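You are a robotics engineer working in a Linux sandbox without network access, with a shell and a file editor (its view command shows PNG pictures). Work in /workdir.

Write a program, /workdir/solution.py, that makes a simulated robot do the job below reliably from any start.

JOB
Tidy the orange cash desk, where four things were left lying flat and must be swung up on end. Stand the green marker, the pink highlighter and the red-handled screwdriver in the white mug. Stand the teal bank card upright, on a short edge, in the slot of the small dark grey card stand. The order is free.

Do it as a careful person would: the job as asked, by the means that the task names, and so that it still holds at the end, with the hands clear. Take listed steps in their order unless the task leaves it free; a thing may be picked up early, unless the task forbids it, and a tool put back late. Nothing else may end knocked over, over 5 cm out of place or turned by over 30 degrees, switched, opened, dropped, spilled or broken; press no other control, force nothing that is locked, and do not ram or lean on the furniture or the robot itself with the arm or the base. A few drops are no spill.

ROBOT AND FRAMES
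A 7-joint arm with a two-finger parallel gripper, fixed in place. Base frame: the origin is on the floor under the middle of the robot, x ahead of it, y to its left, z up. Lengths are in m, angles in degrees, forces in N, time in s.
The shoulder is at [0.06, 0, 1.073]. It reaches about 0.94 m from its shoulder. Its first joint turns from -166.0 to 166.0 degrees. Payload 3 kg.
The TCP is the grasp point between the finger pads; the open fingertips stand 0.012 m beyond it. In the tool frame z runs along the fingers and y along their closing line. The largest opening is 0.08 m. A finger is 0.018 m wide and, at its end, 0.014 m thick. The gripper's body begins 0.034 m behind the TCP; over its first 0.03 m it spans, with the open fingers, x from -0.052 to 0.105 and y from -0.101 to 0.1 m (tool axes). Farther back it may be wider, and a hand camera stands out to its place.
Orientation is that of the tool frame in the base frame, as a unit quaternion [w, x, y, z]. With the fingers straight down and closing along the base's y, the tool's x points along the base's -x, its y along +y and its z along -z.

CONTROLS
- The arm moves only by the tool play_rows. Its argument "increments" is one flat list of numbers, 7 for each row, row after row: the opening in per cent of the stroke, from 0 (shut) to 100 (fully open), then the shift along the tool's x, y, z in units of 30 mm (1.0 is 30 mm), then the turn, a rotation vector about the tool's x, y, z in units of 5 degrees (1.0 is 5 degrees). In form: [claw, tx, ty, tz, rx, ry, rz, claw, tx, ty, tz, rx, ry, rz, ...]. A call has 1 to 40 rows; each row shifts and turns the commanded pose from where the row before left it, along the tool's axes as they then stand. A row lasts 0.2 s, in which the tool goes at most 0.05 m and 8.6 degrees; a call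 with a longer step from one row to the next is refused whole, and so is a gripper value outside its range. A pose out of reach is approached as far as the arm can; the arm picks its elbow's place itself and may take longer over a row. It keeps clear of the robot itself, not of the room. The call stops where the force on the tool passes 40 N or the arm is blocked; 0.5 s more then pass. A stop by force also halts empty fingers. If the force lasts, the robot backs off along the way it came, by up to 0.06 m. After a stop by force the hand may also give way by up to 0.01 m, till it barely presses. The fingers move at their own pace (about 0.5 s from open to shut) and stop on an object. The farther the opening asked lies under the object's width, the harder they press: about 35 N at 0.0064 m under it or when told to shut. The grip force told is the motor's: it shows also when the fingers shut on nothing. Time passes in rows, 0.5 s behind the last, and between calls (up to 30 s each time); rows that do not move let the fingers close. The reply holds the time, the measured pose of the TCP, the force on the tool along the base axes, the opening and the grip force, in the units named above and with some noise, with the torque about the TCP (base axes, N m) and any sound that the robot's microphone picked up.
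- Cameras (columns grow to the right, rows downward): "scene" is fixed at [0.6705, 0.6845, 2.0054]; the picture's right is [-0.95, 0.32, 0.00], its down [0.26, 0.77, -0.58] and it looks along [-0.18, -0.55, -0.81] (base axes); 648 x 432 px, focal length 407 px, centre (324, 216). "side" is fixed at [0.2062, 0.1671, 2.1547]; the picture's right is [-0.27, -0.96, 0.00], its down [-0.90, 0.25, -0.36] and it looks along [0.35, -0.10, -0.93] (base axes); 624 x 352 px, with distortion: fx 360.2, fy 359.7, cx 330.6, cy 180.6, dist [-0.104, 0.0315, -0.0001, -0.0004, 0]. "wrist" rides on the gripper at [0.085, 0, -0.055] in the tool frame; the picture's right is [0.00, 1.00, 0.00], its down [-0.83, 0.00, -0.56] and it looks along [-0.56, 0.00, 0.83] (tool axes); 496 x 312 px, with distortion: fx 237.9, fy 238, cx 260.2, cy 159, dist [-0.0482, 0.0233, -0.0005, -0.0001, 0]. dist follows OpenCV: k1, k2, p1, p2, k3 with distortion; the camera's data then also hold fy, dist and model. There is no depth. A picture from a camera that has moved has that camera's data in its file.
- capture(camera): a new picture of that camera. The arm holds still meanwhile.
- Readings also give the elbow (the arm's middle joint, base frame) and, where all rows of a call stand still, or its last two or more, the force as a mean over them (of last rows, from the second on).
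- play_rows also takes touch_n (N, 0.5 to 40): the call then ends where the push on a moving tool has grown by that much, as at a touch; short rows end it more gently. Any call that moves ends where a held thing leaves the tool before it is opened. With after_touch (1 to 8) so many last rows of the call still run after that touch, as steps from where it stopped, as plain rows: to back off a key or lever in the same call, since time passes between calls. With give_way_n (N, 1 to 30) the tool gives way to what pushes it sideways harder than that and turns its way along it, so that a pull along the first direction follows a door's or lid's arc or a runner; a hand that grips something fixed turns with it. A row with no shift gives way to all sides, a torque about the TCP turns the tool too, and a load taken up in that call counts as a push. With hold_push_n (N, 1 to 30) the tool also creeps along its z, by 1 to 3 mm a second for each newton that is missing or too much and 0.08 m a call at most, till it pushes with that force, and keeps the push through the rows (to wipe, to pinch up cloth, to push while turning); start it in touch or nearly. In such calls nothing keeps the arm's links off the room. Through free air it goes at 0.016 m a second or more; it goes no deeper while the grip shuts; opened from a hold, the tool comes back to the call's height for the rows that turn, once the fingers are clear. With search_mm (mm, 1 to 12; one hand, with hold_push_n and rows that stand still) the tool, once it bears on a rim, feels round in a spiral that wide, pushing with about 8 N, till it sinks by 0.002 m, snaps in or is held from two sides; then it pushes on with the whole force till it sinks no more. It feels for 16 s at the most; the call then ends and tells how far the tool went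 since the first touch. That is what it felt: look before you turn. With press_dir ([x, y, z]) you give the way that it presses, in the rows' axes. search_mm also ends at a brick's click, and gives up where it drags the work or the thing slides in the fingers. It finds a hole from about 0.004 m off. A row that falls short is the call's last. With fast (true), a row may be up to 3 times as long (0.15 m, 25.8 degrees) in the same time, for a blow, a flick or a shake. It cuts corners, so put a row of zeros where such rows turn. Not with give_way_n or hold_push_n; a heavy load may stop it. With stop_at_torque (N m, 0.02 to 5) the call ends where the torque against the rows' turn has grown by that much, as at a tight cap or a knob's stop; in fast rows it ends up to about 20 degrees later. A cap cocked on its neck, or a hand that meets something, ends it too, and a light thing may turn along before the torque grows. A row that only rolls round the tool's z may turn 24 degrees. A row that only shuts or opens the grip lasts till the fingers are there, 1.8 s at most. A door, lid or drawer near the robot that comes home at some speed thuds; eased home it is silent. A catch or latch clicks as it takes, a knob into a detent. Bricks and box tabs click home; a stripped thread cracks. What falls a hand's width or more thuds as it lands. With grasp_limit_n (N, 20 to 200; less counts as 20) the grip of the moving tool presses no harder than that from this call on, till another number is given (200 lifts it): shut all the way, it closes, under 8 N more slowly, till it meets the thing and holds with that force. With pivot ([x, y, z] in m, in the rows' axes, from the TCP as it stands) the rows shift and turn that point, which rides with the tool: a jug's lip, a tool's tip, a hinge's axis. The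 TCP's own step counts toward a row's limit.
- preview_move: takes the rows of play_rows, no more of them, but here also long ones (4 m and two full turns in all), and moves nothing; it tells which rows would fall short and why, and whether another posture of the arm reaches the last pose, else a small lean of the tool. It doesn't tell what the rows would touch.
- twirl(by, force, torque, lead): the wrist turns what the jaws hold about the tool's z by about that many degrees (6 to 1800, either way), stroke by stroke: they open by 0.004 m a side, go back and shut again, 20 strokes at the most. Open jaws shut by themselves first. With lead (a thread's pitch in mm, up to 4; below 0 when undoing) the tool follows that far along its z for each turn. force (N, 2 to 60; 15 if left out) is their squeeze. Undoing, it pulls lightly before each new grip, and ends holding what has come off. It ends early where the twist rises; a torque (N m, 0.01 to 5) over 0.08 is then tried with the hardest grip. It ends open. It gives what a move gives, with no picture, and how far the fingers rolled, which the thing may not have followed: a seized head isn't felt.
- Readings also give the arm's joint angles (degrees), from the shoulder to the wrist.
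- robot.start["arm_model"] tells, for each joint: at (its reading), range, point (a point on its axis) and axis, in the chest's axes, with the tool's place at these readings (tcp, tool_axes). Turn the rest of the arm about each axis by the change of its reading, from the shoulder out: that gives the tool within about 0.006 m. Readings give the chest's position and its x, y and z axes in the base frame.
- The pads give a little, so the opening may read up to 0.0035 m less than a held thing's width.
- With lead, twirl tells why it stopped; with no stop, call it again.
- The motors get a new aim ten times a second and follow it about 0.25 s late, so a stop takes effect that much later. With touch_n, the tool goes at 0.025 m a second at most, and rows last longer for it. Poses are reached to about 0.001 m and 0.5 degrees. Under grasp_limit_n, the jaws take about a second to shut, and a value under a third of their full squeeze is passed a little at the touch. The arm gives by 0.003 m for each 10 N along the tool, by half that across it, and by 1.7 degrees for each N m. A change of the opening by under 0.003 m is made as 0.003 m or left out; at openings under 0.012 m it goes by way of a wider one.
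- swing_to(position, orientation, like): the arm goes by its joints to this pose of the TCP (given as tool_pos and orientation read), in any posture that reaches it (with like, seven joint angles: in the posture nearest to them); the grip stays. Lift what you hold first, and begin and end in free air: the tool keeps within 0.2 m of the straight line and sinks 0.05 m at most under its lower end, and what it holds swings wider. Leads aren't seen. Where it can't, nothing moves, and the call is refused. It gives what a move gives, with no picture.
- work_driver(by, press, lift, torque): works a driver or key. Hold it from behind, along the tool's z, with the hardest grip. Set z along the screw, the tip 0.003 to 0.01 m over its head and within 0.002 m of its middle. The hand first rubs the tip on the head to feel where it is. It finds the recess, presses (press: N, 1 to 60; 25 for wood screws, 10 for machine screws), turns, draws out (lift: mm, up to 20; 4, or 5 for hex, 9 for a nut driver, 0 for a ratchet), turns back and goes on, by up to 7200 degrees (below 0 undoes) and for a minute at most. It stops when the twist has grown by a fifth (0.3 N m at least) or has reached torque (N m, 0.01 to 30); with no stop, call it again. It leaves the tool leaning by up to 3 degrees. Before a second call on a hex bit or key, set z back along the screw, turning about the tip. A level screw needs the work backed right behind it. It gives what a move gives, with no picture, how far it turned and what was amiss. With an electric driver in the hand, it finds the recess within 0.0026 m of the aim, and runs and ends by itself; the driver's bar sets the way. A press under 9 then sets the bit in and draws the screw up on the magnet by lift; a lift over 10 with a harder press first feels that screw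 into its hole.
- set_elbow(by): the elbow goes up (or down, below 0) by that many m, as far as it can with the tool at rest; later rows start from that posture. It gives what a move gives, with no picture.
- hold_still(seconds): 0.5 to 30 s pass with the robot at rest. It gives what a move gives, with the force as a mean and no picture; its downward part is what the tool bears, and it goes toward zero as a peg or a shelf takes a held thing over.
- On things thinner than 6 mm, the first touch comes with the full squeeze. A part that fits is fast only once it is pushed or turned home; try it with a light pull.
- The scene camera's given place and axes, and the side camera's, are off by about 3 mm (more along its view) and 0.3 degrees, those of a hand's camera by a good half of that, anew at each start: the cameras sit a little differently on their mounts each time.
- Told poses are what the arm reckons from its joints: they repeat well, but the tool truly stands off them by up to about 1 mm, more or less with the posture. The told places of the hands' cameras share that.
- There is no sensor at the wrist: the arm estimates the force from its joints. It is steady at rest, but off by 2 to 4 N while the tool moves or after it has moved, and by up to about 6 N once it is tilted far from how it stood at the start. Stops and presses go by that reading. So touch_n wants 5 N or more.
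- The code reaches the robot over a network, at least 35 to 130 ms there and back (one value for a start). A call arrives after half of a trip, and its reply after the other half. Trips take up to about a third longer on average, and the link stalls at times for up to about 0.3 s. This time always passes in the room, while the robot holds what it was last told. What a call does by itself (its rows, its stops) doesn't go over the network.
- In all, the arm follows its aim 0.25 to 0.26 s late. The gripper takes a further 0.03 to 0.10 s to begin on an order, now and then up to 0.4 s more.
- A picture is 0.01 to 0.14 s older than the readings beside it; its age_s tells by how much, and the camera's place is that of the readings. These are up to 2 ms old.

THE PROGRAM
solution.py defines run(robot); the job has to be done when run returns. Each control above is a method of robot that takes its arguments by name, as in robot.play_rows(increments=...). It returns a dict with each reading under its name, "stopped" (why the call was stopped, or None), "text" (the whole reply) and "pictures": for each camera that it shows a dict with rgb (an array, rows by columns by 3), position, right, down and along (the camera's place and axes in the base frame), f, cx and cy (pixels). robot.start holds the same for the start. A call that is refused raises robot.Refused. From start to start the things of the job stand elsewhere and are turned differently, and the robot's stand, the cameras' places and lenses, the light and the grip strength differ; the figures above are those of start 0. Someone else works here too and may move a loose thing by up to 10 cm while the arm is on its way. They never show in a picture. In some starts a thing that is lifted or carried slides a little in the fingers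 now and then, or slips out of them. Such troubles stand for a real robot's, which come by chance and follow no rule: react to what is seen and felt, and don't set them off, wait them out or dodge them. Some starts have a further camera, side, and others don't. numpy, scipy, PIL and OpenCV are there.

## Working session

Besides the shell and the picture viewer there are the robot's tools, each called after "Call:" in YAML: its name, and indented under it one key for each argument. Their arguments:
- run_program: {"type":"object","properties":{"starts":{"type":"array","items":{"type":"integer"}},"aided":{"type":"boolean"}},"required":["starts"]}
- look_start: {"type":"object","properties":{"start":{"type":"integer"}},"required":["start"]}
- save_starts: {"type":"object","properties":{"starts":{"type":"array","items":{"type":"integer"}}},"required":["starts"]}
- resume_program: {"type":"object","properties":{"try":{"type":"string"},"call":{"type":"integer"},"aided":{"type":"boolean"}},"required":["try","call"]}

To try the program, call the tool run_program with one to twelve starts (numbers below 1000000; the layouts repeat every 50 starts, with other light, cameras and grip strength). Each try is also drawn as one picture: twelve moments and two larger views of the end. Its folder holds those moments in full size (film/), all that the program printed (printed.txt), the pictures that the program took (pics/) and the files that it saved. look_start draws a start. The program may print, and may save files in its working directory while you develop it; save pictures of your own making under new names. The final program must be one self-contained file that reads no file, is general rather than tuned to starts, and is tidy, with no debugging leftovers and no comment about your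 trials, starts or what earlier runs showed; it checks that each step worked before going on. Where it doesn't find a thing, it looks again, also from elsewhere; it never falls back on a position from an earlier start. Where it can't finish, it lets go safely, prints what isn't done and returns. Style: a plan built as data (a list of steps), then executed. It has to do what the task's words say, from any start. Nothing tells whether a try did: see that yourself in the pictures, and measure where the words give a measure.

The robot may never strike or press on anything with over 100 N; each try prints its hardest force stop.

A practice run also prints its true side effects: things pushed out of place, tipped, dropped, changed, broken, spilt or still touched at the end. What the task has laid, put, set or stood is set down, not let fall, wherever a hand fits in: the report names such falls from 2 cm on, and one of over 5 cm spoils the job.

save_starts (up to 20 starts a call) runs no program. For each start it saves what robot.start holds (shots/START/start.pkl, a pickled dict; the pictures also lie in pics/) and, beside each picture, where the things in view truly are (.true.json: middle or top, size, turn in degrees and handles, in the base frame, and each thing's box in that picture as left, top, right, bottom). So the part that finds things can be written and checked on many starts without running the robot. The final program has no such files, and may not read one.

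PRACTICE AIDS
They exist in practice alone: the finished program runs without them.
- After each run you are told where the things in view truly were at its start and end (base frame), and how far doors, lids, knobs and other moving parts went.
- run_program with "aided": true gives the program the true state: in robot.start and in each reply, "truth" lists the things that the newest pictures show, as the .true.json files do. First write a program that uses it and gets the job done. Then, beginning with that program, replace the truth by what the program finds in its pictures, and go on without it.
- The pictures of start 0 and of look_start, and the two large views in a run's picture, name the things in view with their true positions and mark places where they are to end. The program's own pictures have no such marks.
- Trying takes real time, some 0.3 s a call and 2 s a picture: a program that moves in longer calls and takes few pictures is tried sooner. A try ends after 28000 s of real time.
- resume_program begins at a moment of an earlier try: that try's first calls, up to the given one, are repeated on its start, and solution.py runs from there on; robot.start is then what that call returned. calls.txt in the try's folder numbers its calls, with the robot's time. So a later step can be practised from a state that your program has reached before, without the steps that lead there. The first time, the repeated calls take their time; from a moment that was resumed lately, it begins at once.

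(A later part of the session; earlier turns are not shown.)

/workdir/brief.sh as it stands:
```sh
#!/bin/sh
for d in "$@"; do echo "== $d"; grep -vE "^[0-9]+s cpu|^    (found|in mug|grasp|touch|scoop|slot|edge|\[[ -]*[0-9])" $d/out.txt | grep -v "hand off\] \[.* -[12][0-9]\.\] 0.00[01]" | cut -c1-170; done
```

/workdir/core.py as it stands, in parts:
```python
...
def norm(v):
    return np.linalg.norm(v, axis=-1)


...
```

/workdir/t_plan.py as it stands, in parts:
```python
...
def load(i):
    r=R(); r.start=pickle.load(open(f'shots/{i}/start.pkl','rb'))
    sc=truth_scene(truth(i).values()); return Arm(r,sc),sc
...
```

Call:
run_program:
  starts: [21,22,27,28,29,30]
  aided: true

```text
start 21: the program ran to its end; ended at 731 s after 479 calls; force stops 0; side effects: none; picture: runs/025_start21/film.png
truly, at the start (base frame, m): marker pen middle [0.467, 0.213, 1.119], turned 79.0 degrees; mug middle [0.669, 0.283, 1.157], turned 61.0 degrees; highlighter middle [0.511, 0.369, 1.118], turned 92.0 degrees; cross screwdriver middle [0.559, 0.095, 1.117], turned -90.0 degrees; bank card middle [0.387, 0.335, 1.11], turned -90.0 degrees; payment card stand first well top [0.45, -0.155, 1.122], turned -90.0 degrees; card terminal clear key middle [0.397, 0.021, 1.153], slid to -0.0 (shut 0.0, open 0.003); card terminal zero key middle [0.397, -0.005, 1.153], slid to -0.0 (shut 0.0, open 0.003); card terminal enter key middle [0.397, -0.031, 1.153], slid to -0.0 (shut 0.0, open 0.003); card terminal seven key middle [0.423, 0.021, 1.153], slid to -0.0 (shut 0.0, open 0.003); card terminal eight key middle [0.423, -0.005, 1.153], slid to -0.0 (shut 0.0, open 0.003); card terminal nine key middle [0.423, -0.031, 1.153], slid to -0.0 (shut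 0.0, open 0.003); card terminal four key middle [0.449, 0.021, 1.153], slid to -0.0 (shut 0.0, open 0.003); card terminal five key middle [0.449, -0.005, 1.153], slid to -0.0 (shut 0.0, open 0.003); card terminal six key middle [0.449, -0.031, 1.153], slid to -0.0 (shut 0.0, open 0.003); card terminal one key middle [0.475, 0.021, 1.153], slid to -0.0 (shut 0.0, open 0.003)
truly, at the end (base frame, m): marker pen middle [0.651, 0.286, 1.185], turned 124.0 degrees; mug middle [0.669, 0.283, 1.157], turned 61.0 degrees; highlighter middle [0.676, 0.252, 1.178], turned -42.0 degrees; cross screwdriver middle [0.646, 0.246, 1.188], turned 133.0 degrees; bank card middle [0.392, -0.152, 1.117], turned 89.0 degrees; payment card stand first well top [0.45, -0.155, 1.122], turned -90.0 degrees; card terminal one key middle [0.475, 0.021, 1.153], slid to -0.0 (shut 0.0, open 0.003); card terminal four key middle [0.449, 0.021, 1.153], slid to -0.0 (shut 0.0, open 0.003); card terminal two key middle [0.475, -0.005, 1.153], slid to -0.0 (shut 0.0, open 0.003); card terminal middle [0.48, -0.005, 1.141], turned -90.0 degrees; card terminal five key middle [0.449, -0.005, 1.153], slid to -0.0 (shut 0.0, open 0.003); card terminal seven key middle [0.423, 0.021, 1.153], slid to -0.0 (shut 0.0, open 0.003); card terminal three key middle [0.475, -0.031, 1.153], slid to -0.0 (shut 0.0, open 0.003); card terminal eight key middle [0.423, -0.005, 1.153], slid to -0.0 (shut 0.0, open 0.003); card terminal six key middle [0.449, -0.031, 1.153], slid to -0.0 (shut 0.0, open 0.003); card terminal clear key middle [0.397, 0.021, 1.153], slid to -0.0 (shut 0.0, open 0.003)
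truly, parts that move: card terminal clear key slides from 0 (shut) to 3 (open) mm: -0 at the start, -0 to -0 on the way, -0 at the end; card terminal zero key slides from 0 (shut) to 3 (open) mm: -0 at the start, -0 to -0 on the way, -0 at the end; card terminal enter key slides from 0 (shut) to 3 (open) mm: -0 at the start, -0 to -0 on the way, -0 at the end; card terminal seven key slides from 0 (shut) to 3 (open) mm: -0 at the start, -0 to -0 on the way, -0 at the end; card terminal eight key slides from 0 (shut) to 3 (open) mm: -0 at the start, -0 to -0 on the way, -0 at the end; card terminal nine key slides from 0 (shut) to 3 (open) mm: -0 at the start, -0 to -0 on the way, -0 at the end; card terminal four key slides from 0 (shut) to 3 (open) mm: -0 at the start, -0 to -0 on the way, -0 at the end; card terminal five key slides from 0 (shut) to 3 (open) mm: -0 at the start, -0 to -0 on the way, -0 at the end

start 22: the program ran to its end; ended at 715 s after 447 calls; force stops 1, the hardest at 40 N; side effects: none; picture: runs/025_start22/film.png
truly, at the start (base frame, m): marker pen middle [0.473, 0.292, 1.119], turned -62.0 degrees; mug middle [0.698, 0.514, 1.157], turned -146.0 degrees; highlighter middle [0.66, 0.303, 1.118], turned 108.0 degrees; cross screwdriver middle [0.609, 0.145, 1.117], turned -90.0 degrees; bank card middle [0.437, 0.385, 1.11], turned -90.0 degrees; payment card stand first well top [0.5, -0.105, 1.122], turned -90.0 degrees; card terminal enter key middle [0.447, 0.019, 1.153], slid to -0.0 (shut 0.0, open 0.003); card terminal nine key middle [0.473, 0.019, 1.153], slid to -0.0 (shut 0.0, open 0.003); card terminal zero key middle [0.447, 0.045, 1.153], slid to -0.0 (shut 0.0, open 0.003); payment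 card stand middle [0.5, -0.105, 1.131], turned -90.0 degrees; card terminal six key middle [0.499, 0.019, 1.153], slid to -0.0 (shut 0.0, open 0.003); card terminal eight key middle [0.473, 0.045, 1.153], slid to -0.0 (shut 0.0, open 0.003); card terminal clear key middle [0.447, 0.071, 1.153], slid to -0.0 (shut 0.0, open 0.003); card terminal three key middle [0.525, 0.019, 1.153], slid to -0.0 (shut 0.0, open 0.003); card terminal five key middle [0.499, 0.045, 1.153], slid to -0.0 (shut 0.0, open 0.003); card terminal seven key middle [0.473, 0.071, 1.153], slid to -0.0 (shut 0.0, open 0.003)
truly, at the end (base frame, m): marker pen middle [0.692, 0.536, 1.184], turned -32.0 degrees; mug middle [0.698, 0.514, 1.157], turned -146.0 degrees; highlighter middle [0.734, 0.516, 1.178], turned -31.0 degrees; cross screwdriver middle [0.712, 0.517, 1.176], turned 146.0 degrees; bank card middle [0.502, -0.103, 1.165], turned 90.0 degrees; payment card stand first well top [0.5, -0.102, 1.122], turned -90.0 degrees; card terminal one key middle [0.523, 0.088, 1.153], slid to -0.0 (shut 0.0, open 0.003); card terminal four key middle [0.498, 0.083, 1.153], slid to -0.0 (shut 0.0, open 0.003); card terminal two key middle [0.528, 0.062, 1.153], slid to -0.0 (shut 0.0, open 0.003); card terminal middle [0.533, 0.063, 1.141], turned -80.0 degrees
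truly, parts that move: card terminal enter key slides from 0 (shut) to 3 (open) mm: -0 at the start, -0 to -0 on the way, -0 at the end; card terminal nine key slides from 0 (shut) to 3 (open) mm: -0 at the start, -0 to -0 on the way, -0 at the end; card terminal zero key slides from 0 (shut) to 3 (open) mm: -0 at the start, -0 to -0 on the way, -0 at the end; card terminal six key slides from 0 (shut) to 3 (open) mm: -0 at the start, -0 to -0 on the way, -0 at the end; card terminal eight key slides from 0 (shut) to 3 (open) mm: -0 at the start, -0 to -0 on the way, -0 at the end; card terminal clear key slides from 0 (shut) to 3 (open) mm: -0 at the start, -0 to -0 on the way, -0 at the end; card terminal three key slides from 0 (shut) to 3 (open) mm: -0 at the start, -0 to -0 on the way, -0 at the end; card terminal five key slides from 0 (shut) to 3 (open) mm: -0 at the start, -0 to -0 on the way, -0 at the end

start 27: the program ran to its end; ended at 435 s after 259 calls; force stops 0; side effects: none; picture: runs/025_start27/film.png
truly, at the start (base frame, m): marker pen middle [0.38, 0.132, 1.119], turned -26.0 degrees; mug middle [0.808, 0.363, 1.157], turned 98.0 degrees; highlighter middle [0.734, 0.115, 1.118], turned 131.0 degrees; cross screwdriver middle [0.559, 0.095, 1.117], turned -90.0 degrees; bank card middle [0.387, 0.335, 1.11], turned -90.0 degrees; payment card stand first well top [0.45, -0.155, 1.122], turned -90.0 degrees; card terminal clear key middle [0.397, 0.021, 1.153], slid to -0.0 (shut 0.0, open 0.003); card terminal seven key middle [0.423, 0.021, 1.153], slid to -0.0 (shut 0.0, open 0.003); card terminal zero key middle [0.397, -0.005, 1.153], slid to -0.0 (shut 0.0, open 0.003); card terminal four key middle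 [0.449, 0.021, 1.153], slid to -0.0 (shut 0.0, open 0.003); card terminal eight key middle [0.423, -0.005, 1.153], slid to -0.0 (shut 0.0, open 0.003)
truly, at the end (base frame, m): marker pen middle [0.824, 0.327, 1.185], turned -62.0 degrees; mug middle [0.808, 0.363, 1.157], turned 98.0 degrees; highlighter middle [0.815, 0.367, 1.178], turned 72.0 degrees; cross screwdriver middle [0.804, 0.342, 1.176], turned 110.0 degrees; bank card middle [0.448, -0.155, 1.165], turned 90.0 degrees; payment card stand first well top [0.45, -0.154, 1.122], turned -90.0 degrees; card terminal one key middle [0.475, 0.021, 1.153], slid to -0.0 (shut 0.0, open 0.003); card terminal two key middle [0.475, -0.005, 1.153], slid to -0.0 (shut 0.0, open 0.003); card terminal four key middle [0.449, 0.021, 1.153], slid to -0.0 (shut 0.0, open 0.003); card terminal middle [0.48, -0.005, 1.141], turned -90.0 degrees; card terminal five key middle [0.449, -0.005, 1.153], slid to -0.0 (shut 0.0, open 0.003); card terminal three key middle [0.475, -0.031, 1.153], slid to -0.0 (shut 0.0, open 0.003); card terminal seven key middle [0.423, 0.021, 1.153], slid to -0.0 (shut 0.0, open 0.003); card terminal six key middle [0.449, -0.031, 1.153], slid to -0.0 (shut 0.0, open 0.003)
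truly, parts that move: card terminal clear key slides from 0 (shut) to 3 (open) mm: -0 at the start, -0 to -0 on the way, -0 at the end; card terminal seven key slides from 0 (shut) to 3 (open) mm: -0 at the start, -0 to -0 on the way, -0 at the end; card terminal zero key slides from 0 (shut) to 3 (open) mm: -0 at the start, -0 to -0 on the way, -0 at the end; card terminal four key slides from 0 (shut) to 3 (open) mm: -0 at the start, -0 to -0 on the way, -0 at the end; card terminal eight key slides from 0 (shut) to 3 (open) mm: -0 at the start, -0 to -0 on the way, -0 at the end; card terminal one key slides from 0 (shut) to 3 (open) mm: -0 at the start, -0 to -0 on the way, -0 at the end; card terminal two key slides from 0 (shut) to 3 (open) mm: -0 at the start, -0 to -0 on the way, -0 at the end; card terminal five key slides from 0 (shut) to 3 (open) mm: -0 at the start, -0 to -0 on the way, -0 at the end

start 28: the program ran to its end; ended at 369 s after 222 calls; force stops 0; side effects: none; picture: runs/025_start28/film.png
truly, at the start (base frame, m): marker pen middle [0.446, 0.228, 1.119], turned 137.0 degrees; mug middle [0.622, 0.238, 1.157], turned 9.0 degrees; highlighter middle [0.528, 0.413, 1.118], turned 2.0 degrees; cross screwdriver middle [0.609, 0.095, 1.117], turned -90.0 degrees; bank card middle [0.437, 0.335, 1.11], turned -90.0 degrees; payment card stand first well top [0.5, -0.155, 1.122], turned -90.0 degrees; card terminal enter key middle [0.447, -0.031, 1.153], slid to -0.0 (shut 0.0, open 0.003); card terminal nine key middle [0.473, -0.031, 1.153], slid to -0.0 (shut 0.0, open 0.003); card terminal six key middle [0.499, -0.031, 1.153], slid to -0.0 (shut 0.0, open 0.003); card terminal zero key middle [0.447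, -0.005, 1.153], slid to -0.0 (shut 0.0, open 0.003); card terminal eight key middle [0.473, -0.005, 1.153], slid to -0.0 (shut 0.0, open 0.003); card terminal three key middle [0.525, -0.031, 1.153], slid to -0.0 (shut 0.0, open 0.003); card terminal five key middle [0.499, -0.005, 1.153], slid to -0.0 (shut 0.0, open 0.003); card terminal clear key middle [0.447, 0.021, 1.153], slid to -0.0 (shut 0.0, open 0.003); card terminal two key middle [0.525, -0.005, 1.153], slid to -0.0 (shut 0.0, open 0.003); card terminal seven key middle [0.473, 0.021, 1.153], slid to -0.0 (shut 0.0, open 0.003)
truly, at the end (base frame, m): marker pen middle [0.618, 0.216, 1.185], turned -47.0 degrees; mug middle [0.622, 0.238, 1.157], turned 9.0 degrees; highlighter middle [0.615, 0.253, 1.178], turned -147.0 degrees; cross screwdriver middle [0.58, 0.236, 1.187], turned 99.0 degrees; bank card middle [0.499, -0.154, 1.165], turned -90.0 degrees; payment card stand first well top [0.5, -0.153, 1.122], turned -90.0 degrees; card terminal one key middle [0.525, 0.021, 1.153], slid to -0.0 (shut 0.0, open 0.003); card terminal two key middle [0.525, -0.005, 1.153], slid to -0.0 (shut 0.0, open 0.003); card terminal four key middle [0.499, 0.021, 1.153], slid to -0.0 (shut 0.0, open 0.003); card terminal five key middle [0.499, -0.005, 1.153], slid to -0.0 (shut 0.0, open 0.003); card terminal middle [0.53, -0.005, 1.141], turned -90.0 degrees; card terminal three key middle [0.525, -0.031, 1.153], slid to -0.0 (shut 0.0, open 0.003); card terminal seven key middle [0.473, 0.021, 1.153], slid to -0.0 (shut 0.0, open 0.003); card terminal six key middle [0.499, -0.031, 1.153], slid to -0.0 (shut 0.0, open 0.003); card terminal eight key middle [0.473, -0.005, 1.153], slid to -0.0 (shut 0.0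, open 0.003); card terminal clear key middle [0.447, 0.021, 1.153], slid to -0.0 (shut 0.0, open 0.003)
truly, parts that move: card terminal enter key slides from 0 (shut) to 3 (open) mm: -0 at the start, -0 to -0 on the way, -0 at the end; card terminal nine key slides from 0 (shut) to 3 (open) mm: -0 at the start, -0 to -0 on the way, -0 at the end; card terminal six key slides from 0 (shut) to 3 (open) mm: -0 at the start, -0 to -0 on the way, -0 at the end; card terminal zero key slides from 0 (shut) to 3 (open) mm: -0 at the start, -0 to -0 on the way, -0 at the end; card terminal eight key slides from 0 (shut) to 3 (open) mm: -0 at the start, -0 to -0 on the way, -0 at the end; card terminal three key slides from 0 (shut) to 3 (open) mm: -0 at the start, -0 to -0 on the way, -0 at the end; card terminal five key slides from 0 (shut) to 3 (open) mm: -0 at the start, -0 to -0 on the way, -0 at the end; card terminal clear key slides from 0 (shut) to 3 (open) mm: -0 at the start, -0 to -0 on the way, -0 at the end

start 29: the program ran to its end; ended at 372 s after 229 calls; force stops 0; side effects: none; picture: runs/025_start29/film.png
truly, at the start (base frame, m): marker pen middle [0.409, 0.166, 1.119], turned -73.0 degrees; mug middle [0.669, 0.311, 1.157], turned 112.0 degrees; highlighter middle [0.504, 0.178, 1.118], turned -123.0 degrees; cross screwdriver middle [0.559, 0.095, 1.117], turned -90.0 degrees; bank card middle [0.387, 0.335, 1.11], turned -90.0 degrees; payment card stand first well top [0.45, -0.155, 1.122], turned -90.0 degrees; card terminal enter key middle [0.397, -0.031, 1.153], slid to -0.0 (shut 0.0, open 0.003); card terminal nine key middle [0.423, -0.031, 1.153], slid to -0.0 (shut 0.0, open 0.003); card terminal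 zero key middle [0.397, -0.005, 1.153], slid to -0.0 (shut 0.0, open 0.003); card terminal eight key middle [0.423, -0.005, 1.153], slid to -0.0 (shut 0.0, open 0.003); card terminal six key middle [0.449, -0.031, 1.153], slid to -0.0 (shut 0.0, open 0.003); card terminal clear key middle [0.397, 0.021, 1.153], slid to -0.0 (shut 0.0, open 0.003); card terminal five key middle [0.449, -0.005, 1.153], slid to -0.0 (shut 0.0, open 0.003); card terminal seven key middle [0.423, 0.021, 1.153], slid to -0.0 (shut 0.0, open 0.003); card terminal three key middle [0.475, -0.031, 1.153], slid to -0.0 (shut 0.0, open 0.003); card terminal four key middle [0.449, 0.021, 1.153], slid to -0.0 (shut 0.0, open 0.003)
truly, at the end (base frame, m): marker pen middle [0.666, 0.317, 1.184], turned -65.0 degrees; mug middle [0.669, 0.311, 1.157], turned 112.0 degrees; highlighter middle [0.694, 0.284, 1.178], turned 134.0 degrees; cross screwdriver middle [0.664, 0.272, 1.187], turned 94.0 degrees; bank card middle [0.45, -0.155, 1.165], turned 90.0 degrees; payment card stand first well top [0.45, -0.157, 1.122], turned -90.0 degrees; card terminal one key middle [0.475, 0.021, 1.153], slid to -0.0 (shut 0.0, open 0.003); card terminal four key middle [0.449, 0.021, 1.153], slid to -0.0 (shut 0.0, open 0.003); card terminal seven key middle [0.423, 0.021, 1.153], slid to -0.0 (shut 0.0, open 0.003); card terminal two key middle [0.475, -0.005, 1.153], slid to -0.0 (shut 0.0, open 0.003); card terminal clear key middle [0.397, 0.021, 1.153], slid to -0.0 (shut 0.0, open 0.003); card terminal five key middle [0.449, -0.005, 1.153], slid to -0.0 (shut 0.0, open 0.003); card terminal middle [0.48, -0.005, 1.141], turned -90.0 degrees; card terminal eight key middle [0.423, -0.005, 1.153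], slid to -0.0 (shut 0.0, open 0.003); card terminal three key middle [0.475, -0.031, 1.153], slid to -0.0 (shut 0.0, open 0.003); card terminal zero key middle [0.397, -0.005, 1.153], slid to -0.0 (shut 0.0, open 0.003)
truly, parts that move: card terminal enter key slides from 0 (shut) to 3 (open) mm: -0 at the start, -0 to -0 on the way, -0 at the end; card terminal nine key slides from 0 (shut) to 3 (open) mm: -0 at the start, -0 to -0 on the way, -0 at the end; card terminal zero key slides from 0 (shut) to 3 (open) mm: -0 at the start, -0 to -0 on the way, -0 at the end; card terminal eight key slides from 0 (shut) to 3 (open) mm: -0 at the start, -0 to -0 on the way, -0 at the end; card terminal six key slides from 0 (shut) to 3 (open) mm: -0 at the start, -0 to -0 on the way, -0 at the end; card terminal clear key slides from 0 (shut) to 3 (open) mm: -0 at the start, -0 to -0 on the way, -0 at the end; card terminal five key slides from 0 (shut) to 3 (open) mm: -0 at the start, -0 to -0 on the way, -0 at the end; card terminal seven key slides from 0 (shut) to 3 (open) mm: -0 at the start, -0 to -0 on the way, -0 at the end

start 30: the program ran to its end; ended at 1041 s after 656 calls; force stops 0; side effects: none; picture: runs/025_start30/film.png
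truly, at the start (base frame, m): marker pen middle [0.684, 0.349, 1.119], turned 89.0 degrees; mug middle [0.795, 0.335, 1.157], turned -140.0 degrees; highlighter middle [0.717, 0.191, 1.118], turned -179.0 degrees; cross screwdriver middle [0.659, 0.145, 1.117], turned -90.0 degrees; bank card middle [0.487, 0.385, 1.11], turned -90.0 degrees; payment card stand first well top [0.55, -0.105, 1.122], turned -90.0 degrees; card terminal enter key middle [0.497, 0.019, 1.153], slid to -0.0 (shut 0.0, open 0.003); card terminal zero key middle [0.497, 0.045, 1.153], slid to -0.0 (shut 0.0, open 0.003); card terminal nine key middle [0.523, 0.019, 1.153], slid to -0.0 (shut 0.0, open 0.003); card terminal eight key middle [0.523, 0.045, 1.153], slid to -0.0 (shut 0.0, open 0.003); card terminal clear key middle [0.497, 0.071, 1.153], slid to -0.0 (shut 0.0, open 0.003); card terminal six key middle [0.549, 0.019, 1.153], slid to -0.0 (shut 0.0, open 0.003); card terminal seven key middle [0.523, 0.071, 1.153], slid to -0.0 (shut 0.0, open 0.003); card terminal five key middle [0.549, 0.045, 1.153], slid to -0.0 (shut 0.0, open 0.003); card terminal three key middle [0.575, 0.019, 1.153], slid to -0.0 (shut 0.0, open 0.003); card terminal four key middle [0.549, 0.071, 1.153], slid to -0.0 (shut 0.0, open 0.003)
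truly, at the end (base frame, m): marker pen middle [0.809, 0.325, 1.185], turned 87.0 degrees; mug middle [0.795, 0.335, 1.157], turned -140.0 degrees; highlighter middle [0.808, 0.369, 1.178], turned 91.0 degrees; cross screwdriver middle [0.785, 0.341, 1.187], turned 95.0 degrees; bank card middle [0.6, -0.149, 1.118], turned -61.0 degrees; payment card stand first well top [0.549, -0.105, 1.122], turned -90.0 degrees; card terminal one key middle [0.575, 0.104, 1.153], slid to -0.0 (shut 0.0, open 0.003); card terminal two key middle [0.574, 0.078, 1.153], slid to -0.0 (shut 0.0, open 0.003); card terminal four key middle [0.549, 0.105, 1.153], slid to -0.0 (shut 0.0, open 0.003); card terminal middle [0.579, 0.078, 1.141], turned -92.0 degrees; card terminal five key middle [0.548, 0.079, 1.153], slid to -0.0 (shut 0.0, open 0.003); card terminal three key middle [0.573, 0.052, 1.153], slid to -0.0 (shut 0.0, open 0.003); card terminal seven key middle [0.523, 0.106, 1.153], slid to -0.0 (shut 0.0, open 0.003); card terminal six key middle [0.547, 0.053, 1.153], slid to -0.0 (shut 0.0, open 0.003); card terminal eight key middle [0.522, 0.08, 1.153], slid to -0.0 (shut 0.0, open 0.003); card terminal clear key middle [0.497, 0.107, 1.153], slid to -0.0 (shut 0.0, open 0.003)
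truly, parts that move: card terminal enter key slides from 0 (shut) to 3 (open) mm: -0 at the start, -0 to -0 on the way, -0 at the end; card terminal zero key slides from 0 (shut) to 3 (open) mm: -0 at the start, -0 to -0 on the way, -0 at the end; card terminal nine key slides from 0 (shut) to 3 (open) mm: -0 at the start, -0 to -0 on the way, -0 at the end; card terminal eight key slides from 0 (shut) to 3 (open) mm: -0 at the start, -0 to -0 on the way, -0 at the end; card terminal clear key slides from 0 (shut) to 3 (open) mm: -0 at the start, -0 to -0 on the way, -0 at the end; card terminal six key slides from 0 (shut) to 3 (open) mm: -0 at the start, -0 to -0 on the way, -0 at the end; card terminal seven key slides from 0 (shut) to 3 (open) mm: -0 at the start, -0 to -0 on the way, -0 at the end; card terminal five key slides from 0 (shut) to 3 (open) mm: -0 at the start, -0 to -0 on the way, -0 at the end
```

```bash
cd /workdir && for s in 21 30; do echo == $s; sed -n '/slide_over_edge/,$p' runs/025_start$s/out.txt | cut -c1-190 | head -48; done; ./brief.sh runs/025_start22 runs/025_start2[789]; grep -h "edge hold" runs/025_start2[2789]/out.txt
```

```text
== 21
289s cpu91 p67 slide_over_edge teal
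    found teal bank card [0.06  0.122 0.   ] err [ 0 -1  0]
    scoop 0.097 [-0. 30.] -1.0
    found teal bank card [0.026 0.105 0.   ] err [-1 -1  0]
    found teal bank card [0.02  0.101 0.   ] err [-1  0  0]
    found teal bank card [0.014 0.097 0.   ] err [-1  0  0]
358s cpu106 p80 scoop_up teal
    scoop 0.097 [-0. 30.] -1.0
378s cpu107 p84 square_up teal
    touch [-0.1 -0.1 15. ]
    edge 0.53 err [ 1 -8 15]
    edge hold [ 4.9 -0.3 22. ] 0.0011
398s cpu107 p85 bring_to_stand teal
    [in hand off] [-9.  1. 19.] 0.0002 pic 85
    [in hand off] [-9.  1. 19.] 0.0002 pic 86
    touch [ 0.1  0.2 10.9]
    touch [ 0.2  0.2 10.9]
    [in hand off] [-7.  0. 26.] 0.0 pic 87
    edge 0.57 err [ 0 10 26]
    edge hold [ 7.4 -0.2 22. ] 0.0
teal bank card, bring_to_stand: the card has slid in the fingers
419s cpu109 p88 square_up teal
    touch [-0.2 -0.4 25.8]
    touch [-0.1 -0.3 25.8]
    [in hand off] [-6.  1.  0.] 0.0011 pic 88
    edge 0.69 err [ 0 -2  0]
    edge hold [-3.5  0.1 22. ] 0.0011
432s cpu109 p89 bring_to_stand teal
    edge 0.69 err [-1 -1  0]
    edge hold [-3.7 -0.2 22. ] 0.0011
440s cpu110 p92 stand_in_slot teal
    slot 0.92 err [-1  0  0]
    [stop] play_rows stopped in row 4: the held thing left the tool; the commanded pose is now the measured one [0.4453, -0.1541, 1.241] [-1.0, -1.4, 1.9] 446.3
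teal bank card, stand_in_slot: the teal bank card slipped out of the fingers
459s cpu110 p93 locate teal
    found card stand [ 0.117 -0.367  0.   ] err [-1  0  0]
466s cpu111 p97 slide_over_edge teal
    found teal bank card [ 0.062 -0.364  0.   ] err [ 0 -1 -6]
    scoop 0.061 [-10.  30.] -1.0
    touch [-0.4  0.   8. ]
    touch [-0.4  0.   8.1]
teal bank card, slide_over_edge: something is in the way above the teal bank card
488s cpu118 p103 locate teal
    found card stand [ 0.118 -0.369  0.   ] err [-3 -2  0]
490s cpu118 p106 slide_over_edge teal
    found teal bank card [ 0.065 -0.366  0.   ] err [ 1 -2 -6]
    scoop 0.034 [-20.  24.] 1.0
    touch [0.8 0.3 8.3]
== 30
294s cpu88 p70 slide_over_edge teal
    found teal bank card [0.059 0.123 0.   ] err [1 0 0]
    scoop 0.098 [ 0. 30.] 1.0
    found teal bank card [0.015 0.097 0.   ] err [0 0 0]
324s cpu96 p76 scoop_up teal
    scoop 0.097 [-0. 30.] 1.0
341s cpu96 p80 square_up teal
    [stop] play_rows stopped in row 4: the held thing left the tool; the commanded pose is now the measured one [0.5037, 0.3412, 1.2203] [-1.0, -2.3, -1.4] 343.3
teal bank card, square_up: the load did not get there (stopped in row 4: the held thing left the tool; the commanded pose is now the measured one)
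345s cpu97 p80 locate teal
    found card stand [ 0.118 -0.367  0.   ] err [0 0 0]
353s cpu98 p84 slide_over_edge teal
    found teal bank card [0.117 0.065 0.   ] err [0 0 0]
    scoop 0.065 [ 0. 24.] 1.0
    found teal bank card [0.015 0.064 0.   ] err [0 0 0]
390s cpu109 p92 scoop_up teal
    scoop 0.064 [ 0. 24.] 1.0
407s cpu110 p96 square_up teal
    touch [ 0.1  0.4 14.2]
    [in hand off] [  0.  -0. -18.] 0.001 pic 96
    edge 0.63 err [0 1 0]
    edge hold [-0.5 -0.  22. ] 0.001
433s cpu111 p97 bring_to_stand teal
    edge 0.58 err [0 1 0]
    edge hold [-0.5 -0.1 22. ] 0.001
461s cpu112 p100 stand_in_slot teal
    [in hand off] [35. -1.  7.] 0.0003 pic 100
    slot 0.94 err [0 1 0]
    touch [ 0.2 -1.8  7.2]
    touch [ 0.3 -1.8  7.3]
teal bank card, stand_in_slot: the card met something above the slot
492s cpu114 p101 square_up teal
    touch [-0.2  0.5 13.7]
    [in hand off] [70. 41. 58.] 0.0 pic 101
    edge 0.42 err [-43 -51  58]
    edge hold [18.9 -2.2 22. ] 0.0
teal bank card, square_up: the card is not in the fingers
509s cpu114 p102 locate teal
    found card stand [ 0.116 -0.366  0.   ] err [0 1 0]
514s cpu115 p106 slide_over_edge teal
    found teal bank card [ 0.229 -0.279  0.   ] err [1 0 0]
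    scoop 0.046 [-10.  24.] -1.0
    found teal bank card [ 0.295 -0.293  0.   ] err [0 0 0]
    found teal bank card [ 0.338 -0.235  0.   ] err [1 1 0]
    found teal bank card [ 0.355 -0.201  0.   ] err [0 0 0]
    found teal bank card [ 0.348 -0.133  0.   ] err [0 1 0]
    found teal bank card [0.02  0.043 0.   ] err [1 0 0]
    found teal bank card [0.015 0.046 0.   ] err [1 0 0]
== runs/025_start22
    [stop] play_rows stopped in row 6: the held thing left the tool; the commanded pose is now the measured one [0.6438, 0.3501, 1.1658] [-3.1, 0.1, 1.2] 79.4
pink highlighter, pick_up: the pink highlighter slipped out of the fingers
   NOT in mug pink [1.11, 1.127]
    [in hand off] [ 4. -1.  2.] 0.0158 pic 29
    [in hand off] [ 4. -1.  2.] 0.0158 pic 30
    [in hand off] [ 5. -0.  2.] 0.0158 pic 31
    [in hand off] [ 5. -0.  2.] 0.0158 pic 32
    [stop] play_rows stopped in row 7: the held thing left the tool; the commanded pose is now the measured one [0.451, 0.333, 1.2114] [-2.5, -2.2, 1.7] 372.3
teal bank card, square_up: the load did not get there (stopped in row 7: the held thing left the tool; the commanded pose is now the measured one)
    [stop] play_rows stopped in row 4: the held thing left the tool; the commanded pose is now the measured one [0.4909, 0.292, 1.2508] [-4.5, -3.2, 0.2] 497.2
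teal bank card, square_up: the load did not get there (stopped in row 4: the held thing left the tool; the commanded pose is now the measured one)
    [stop] play_rows stopped in row 17: the force on the tool passed its limit at 40 N (the readings are from a [0.4992, 0.3219, 1.1903] [-2.3, -0.8, 1.9] 601.9
teal bank card, stand_in_slot: the card did not go down the slot
    [in hand off] [-21.  -0.  -0.] 0.0011 pic 141
All four things stand where they should.
END 715.1 [('green', [1.116, 1.253], 97), ('cool', [1.11, 1.205], 0), ('pink', [1.117, 1.24], 91), ('red', [1.112, 1.241], 34), ('teal', [1.122, 1.207], 176), ('dark', [1
== runs/025_start27
    [truly moved] green marker [0.38, 0.132, 1.119] [0.439, 0.201, 1.118] pick_up green 30
green marker, pick_up: the green marker was moved
All four things stand where they should.
END 434.7 [('green', [1.117, 1.253], 90), ('cool', [1.11, 1.205], 0), ('pink', [1.116, 1.24], 82), ('red', [1.112, 1.24], 34), ('teal', [1.122, 1.207], 4), ('dark', [1.11
== runs/025_start28
    [other posture] [4.7, 2.4, 30.4, 69.9, 18.5, 79.0, -188.0] [  27.    2.    7.   70.   20.   79. -189.]
All four things stand where they should.
END 368.7 [('green', [1.116, 1.253], 98), ('cool', [1.11, 1.205], 0), ('pink', [1.116, 1.24], 78), ('red', [1.115, 1.259], 12), ('teal', [1.122, 1.208], 1), ('dark', [1.1
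== runs/025_start29
All four things stand where they should.
END 371.4 [('green', [1.115, 1.253], 97), ('cool', [1.11, 1.205], 0), ('pink', [1.116, 1.24], 94), ('red', [1.115, 1.26], 11), ('teal', [1.122, 1.208], 0), ('dark', [1.11
    edge hold [ 2.9  0.5 22. ] 0.0011
    edge hold [ 2.4  0.4 22. ] 0.0011
    edge hold [-20.4   0.3  22. ] 0.0011
    edge hold [-20.3   0.4  22. ] 0.0011
    edge hold [-0.4 -0.6 22. ] 0.0011
    edge hold [-0.4  0.  22. ] 0.0011
    edge hold [-0.5  0.3 22. ] 0.0011
    edge hold [-0.7  0.5 22. ] 0.0011
    edge hold [-1.7 -0.  22. ] 0.001
    edge hold [-1.7 -0.1 22. ] 0.001
```

```bash
cd /workdir && cat > t_term.py <<'EOF'
import sys,pickle,numpy as np
for run in sys.argv[1:]:
    L=pickle.load(open(f'runs/{run}/log.pkl','rb')); last={}
    for k,e in enumerate(L):
        said=False
        for t in e['truth'] or []:
            if 'terminal' in t['name'] or 'sign' in t['name'] or t['name']=='payment card stand':
                c=np.array(t['centre']); o=last.get(t['name']); last[t['name']]=(c,k)
                if o and np.linalg.norm(o[0]-c)>0.003 and not said: print(run,o[1],'->',k,e['tag'],t['name'],(c-o[0]).round(3)); said=True
EOF
python3 t_term.py 025_start22 025_start30 025_start21 025_start27; sed -n '/^6[0-9][0-9]s/,$p' runs/025_start22/out.txt | cut -c1-150 | head -40; sed -n '/^514s/,$p' runs/025_start30/out.txt | cut -c1-150 | sed -n 10,45p
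```

```text
025_start22 139 -> 140 stand_in_slot teal card terminal enter key [0.009 0.004 0.   ]
025_start22 139 -> 141 square_up teal card terminal one key [-0.002  0.017  0.   ]
025_start22 145 -> 146 check_slot teal payment card stand [0.    0.004 0.   ]
025_start22 138 -> 150 check_all cool card terminal four key [-0.001  0.012  0.   ]
025_start30 99 -> 100 stand_in_slot teal card terminal six key [-0.002  0.034  0.   ]
025_start30 99 -> 101 square_up teal card terminal one key [0.    0.033 0.   ]
025_start30 98 -> 105 locate teal card terminal clear key [0.    0.036 0.   ]
025_start30 98 -> 109 slide_over_edge teal card terminal four key [0.    0.034 0.   ]
025_start30 98 -> 127 slide_over_edge teal card terminal seven key [0.    0.035 0.   ]
612s cpu149 p137 bring_to_stand teal
    edge 0.64 err [ 0 -2  0]
    edge hold [ 2.4  0.4 22. ] 0.0011
638s cpu150 p140 stand_in_slot teal
    slot 0.93 err [0 1 0]
    touch [0.4 1.9 2.8]
    touch [ 0.7  1.9 26.6]
    touch [ 0.3  1.4 26.8]
teal bank card, stand_in_slot: the card did not go down the slot
660s cpu151 p141 square_up teal
    touch [1.2 0.6 4.2]
    [in hand off] [-21.  -0.  -0.] 0.0011 pic 141
    edge 0.65 err [ 0 -2  0]
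    edge hold [-20.4   0.3  22. ] 0.0011
675s cpu151 p142 bring_to_stand teal
    edge 0.62 err [ 0 -1  0]
    edge hold [-20.3   0.4  22. ] 0.0011
683s cpu152 p145 stand_in_slot teal
    slot 0.9 err [0 1 0]
    touch [-0.9  0.3  2.7]
702s cpu152 p146 check_slot teal
706s cpu152 p147 check_all cool
    found white mug [0.333 0.256 0.   ] err [ 1 -2  0]
    in mug pink err [ 0 -1 -1] lean 9.0 [1.117, 1.24]
    in mug green err [ 2 -4 -2] lean 14.0 [1.116, 1.253]
    in mug red err [ -7 -13   8] lean 20.0 [1.112, 1.241]
All four things stand where they should.
END 715.1 [('green', [1.116, 1.253], 97), ('cool', [1.11, 1.205], 0), ('pink', [1.117, 1.24], 91), ('red', [1.112, 1.241], 34), ('teal', [1.122, 1.207
699s cpu145 p139 scoop_up teal
    scoop 0.046 [-11.  24.] 1.0
    [in hand off] [-0.  0. -5.] 0.001 pic 141
    [in hand off] [-0.  0. -5.] 0.001 pic 142
716s cpu146 p143 square_up teal
    touch [ 0.3  0.1 12.6]
    [in hand off] [  0.   0. -18.] 0.001 pic 143
    edge 0.63 err [0 1 0]
    edge hold [-0.6 -0.  22. ] 0.001
742s cpu147 p144 bring_to_stand teal
    [in hand off] [-3. -1. 16.] 0.001 pic 144
    [in hand off] [-4. -1. 16.] 0.001 pic 145
    [stop] play_rows stopped in row 8: the held thing left the tool; the commanded pose is now the measured one [0.5153, 0.2181, 1.2717] [1.4, -3.4, -
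teal bank card, bring_to_stand: the load did not get there (stopped in row 8: the held thing left the tool; the commanded pose is now the measured one
749s cpu148 p146 locate teal
    found card stand [ 0.118 -0.368  0.   ] err [ 1 -1  0]
757s cpu149 p150 slide_over_edge teal
    found teal bank card [ 0.128 -0.034  0.   ] err [1 0 0]
    scoop 0.066 [ 0. 24.] 1.0
    found teal bank card [0.014 0.064 0.   ] err [0 1 0]
797s cpu159 p158 scoop_up teal
    scoop 0.064 [ 1. 30.] -1.0
819s cpu160 p162 square_up teal
    touch [ 0.4  0.3 15.6]
    [in hand off] [ -0.  -0. -18.] 0.001 pic 162
    edge 0.59 err [0 0 0]
    edge hold [-0.6  0.1 22. ] 0.001
836s cpu160 p163 bring_to_stand teal
    [stop] play_rows stopped in row 6: the held thing left the tool; the commanded pose is now the measured one [0.6209, -0.073, 1.235] [0.5, -1.0, -0
teal bank card, bring_to_stand: the load did not get there (stopped in row 6: the held thing left the tool; the commanded pose is now the measured one
850s cpu161 p165 locate teal
    found card stand [ 0.118 -0.366  0.   ] err [0 1 0]
856s cpu162 p169 slide_over_edge teal
    found teal bank card [ 0.168 -0.41   0.   ] err [ 0  2 -8]
    scoop 0.09 [ 0. 30.] -1.0
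    touch [-0.3  0.2  6.1]
```

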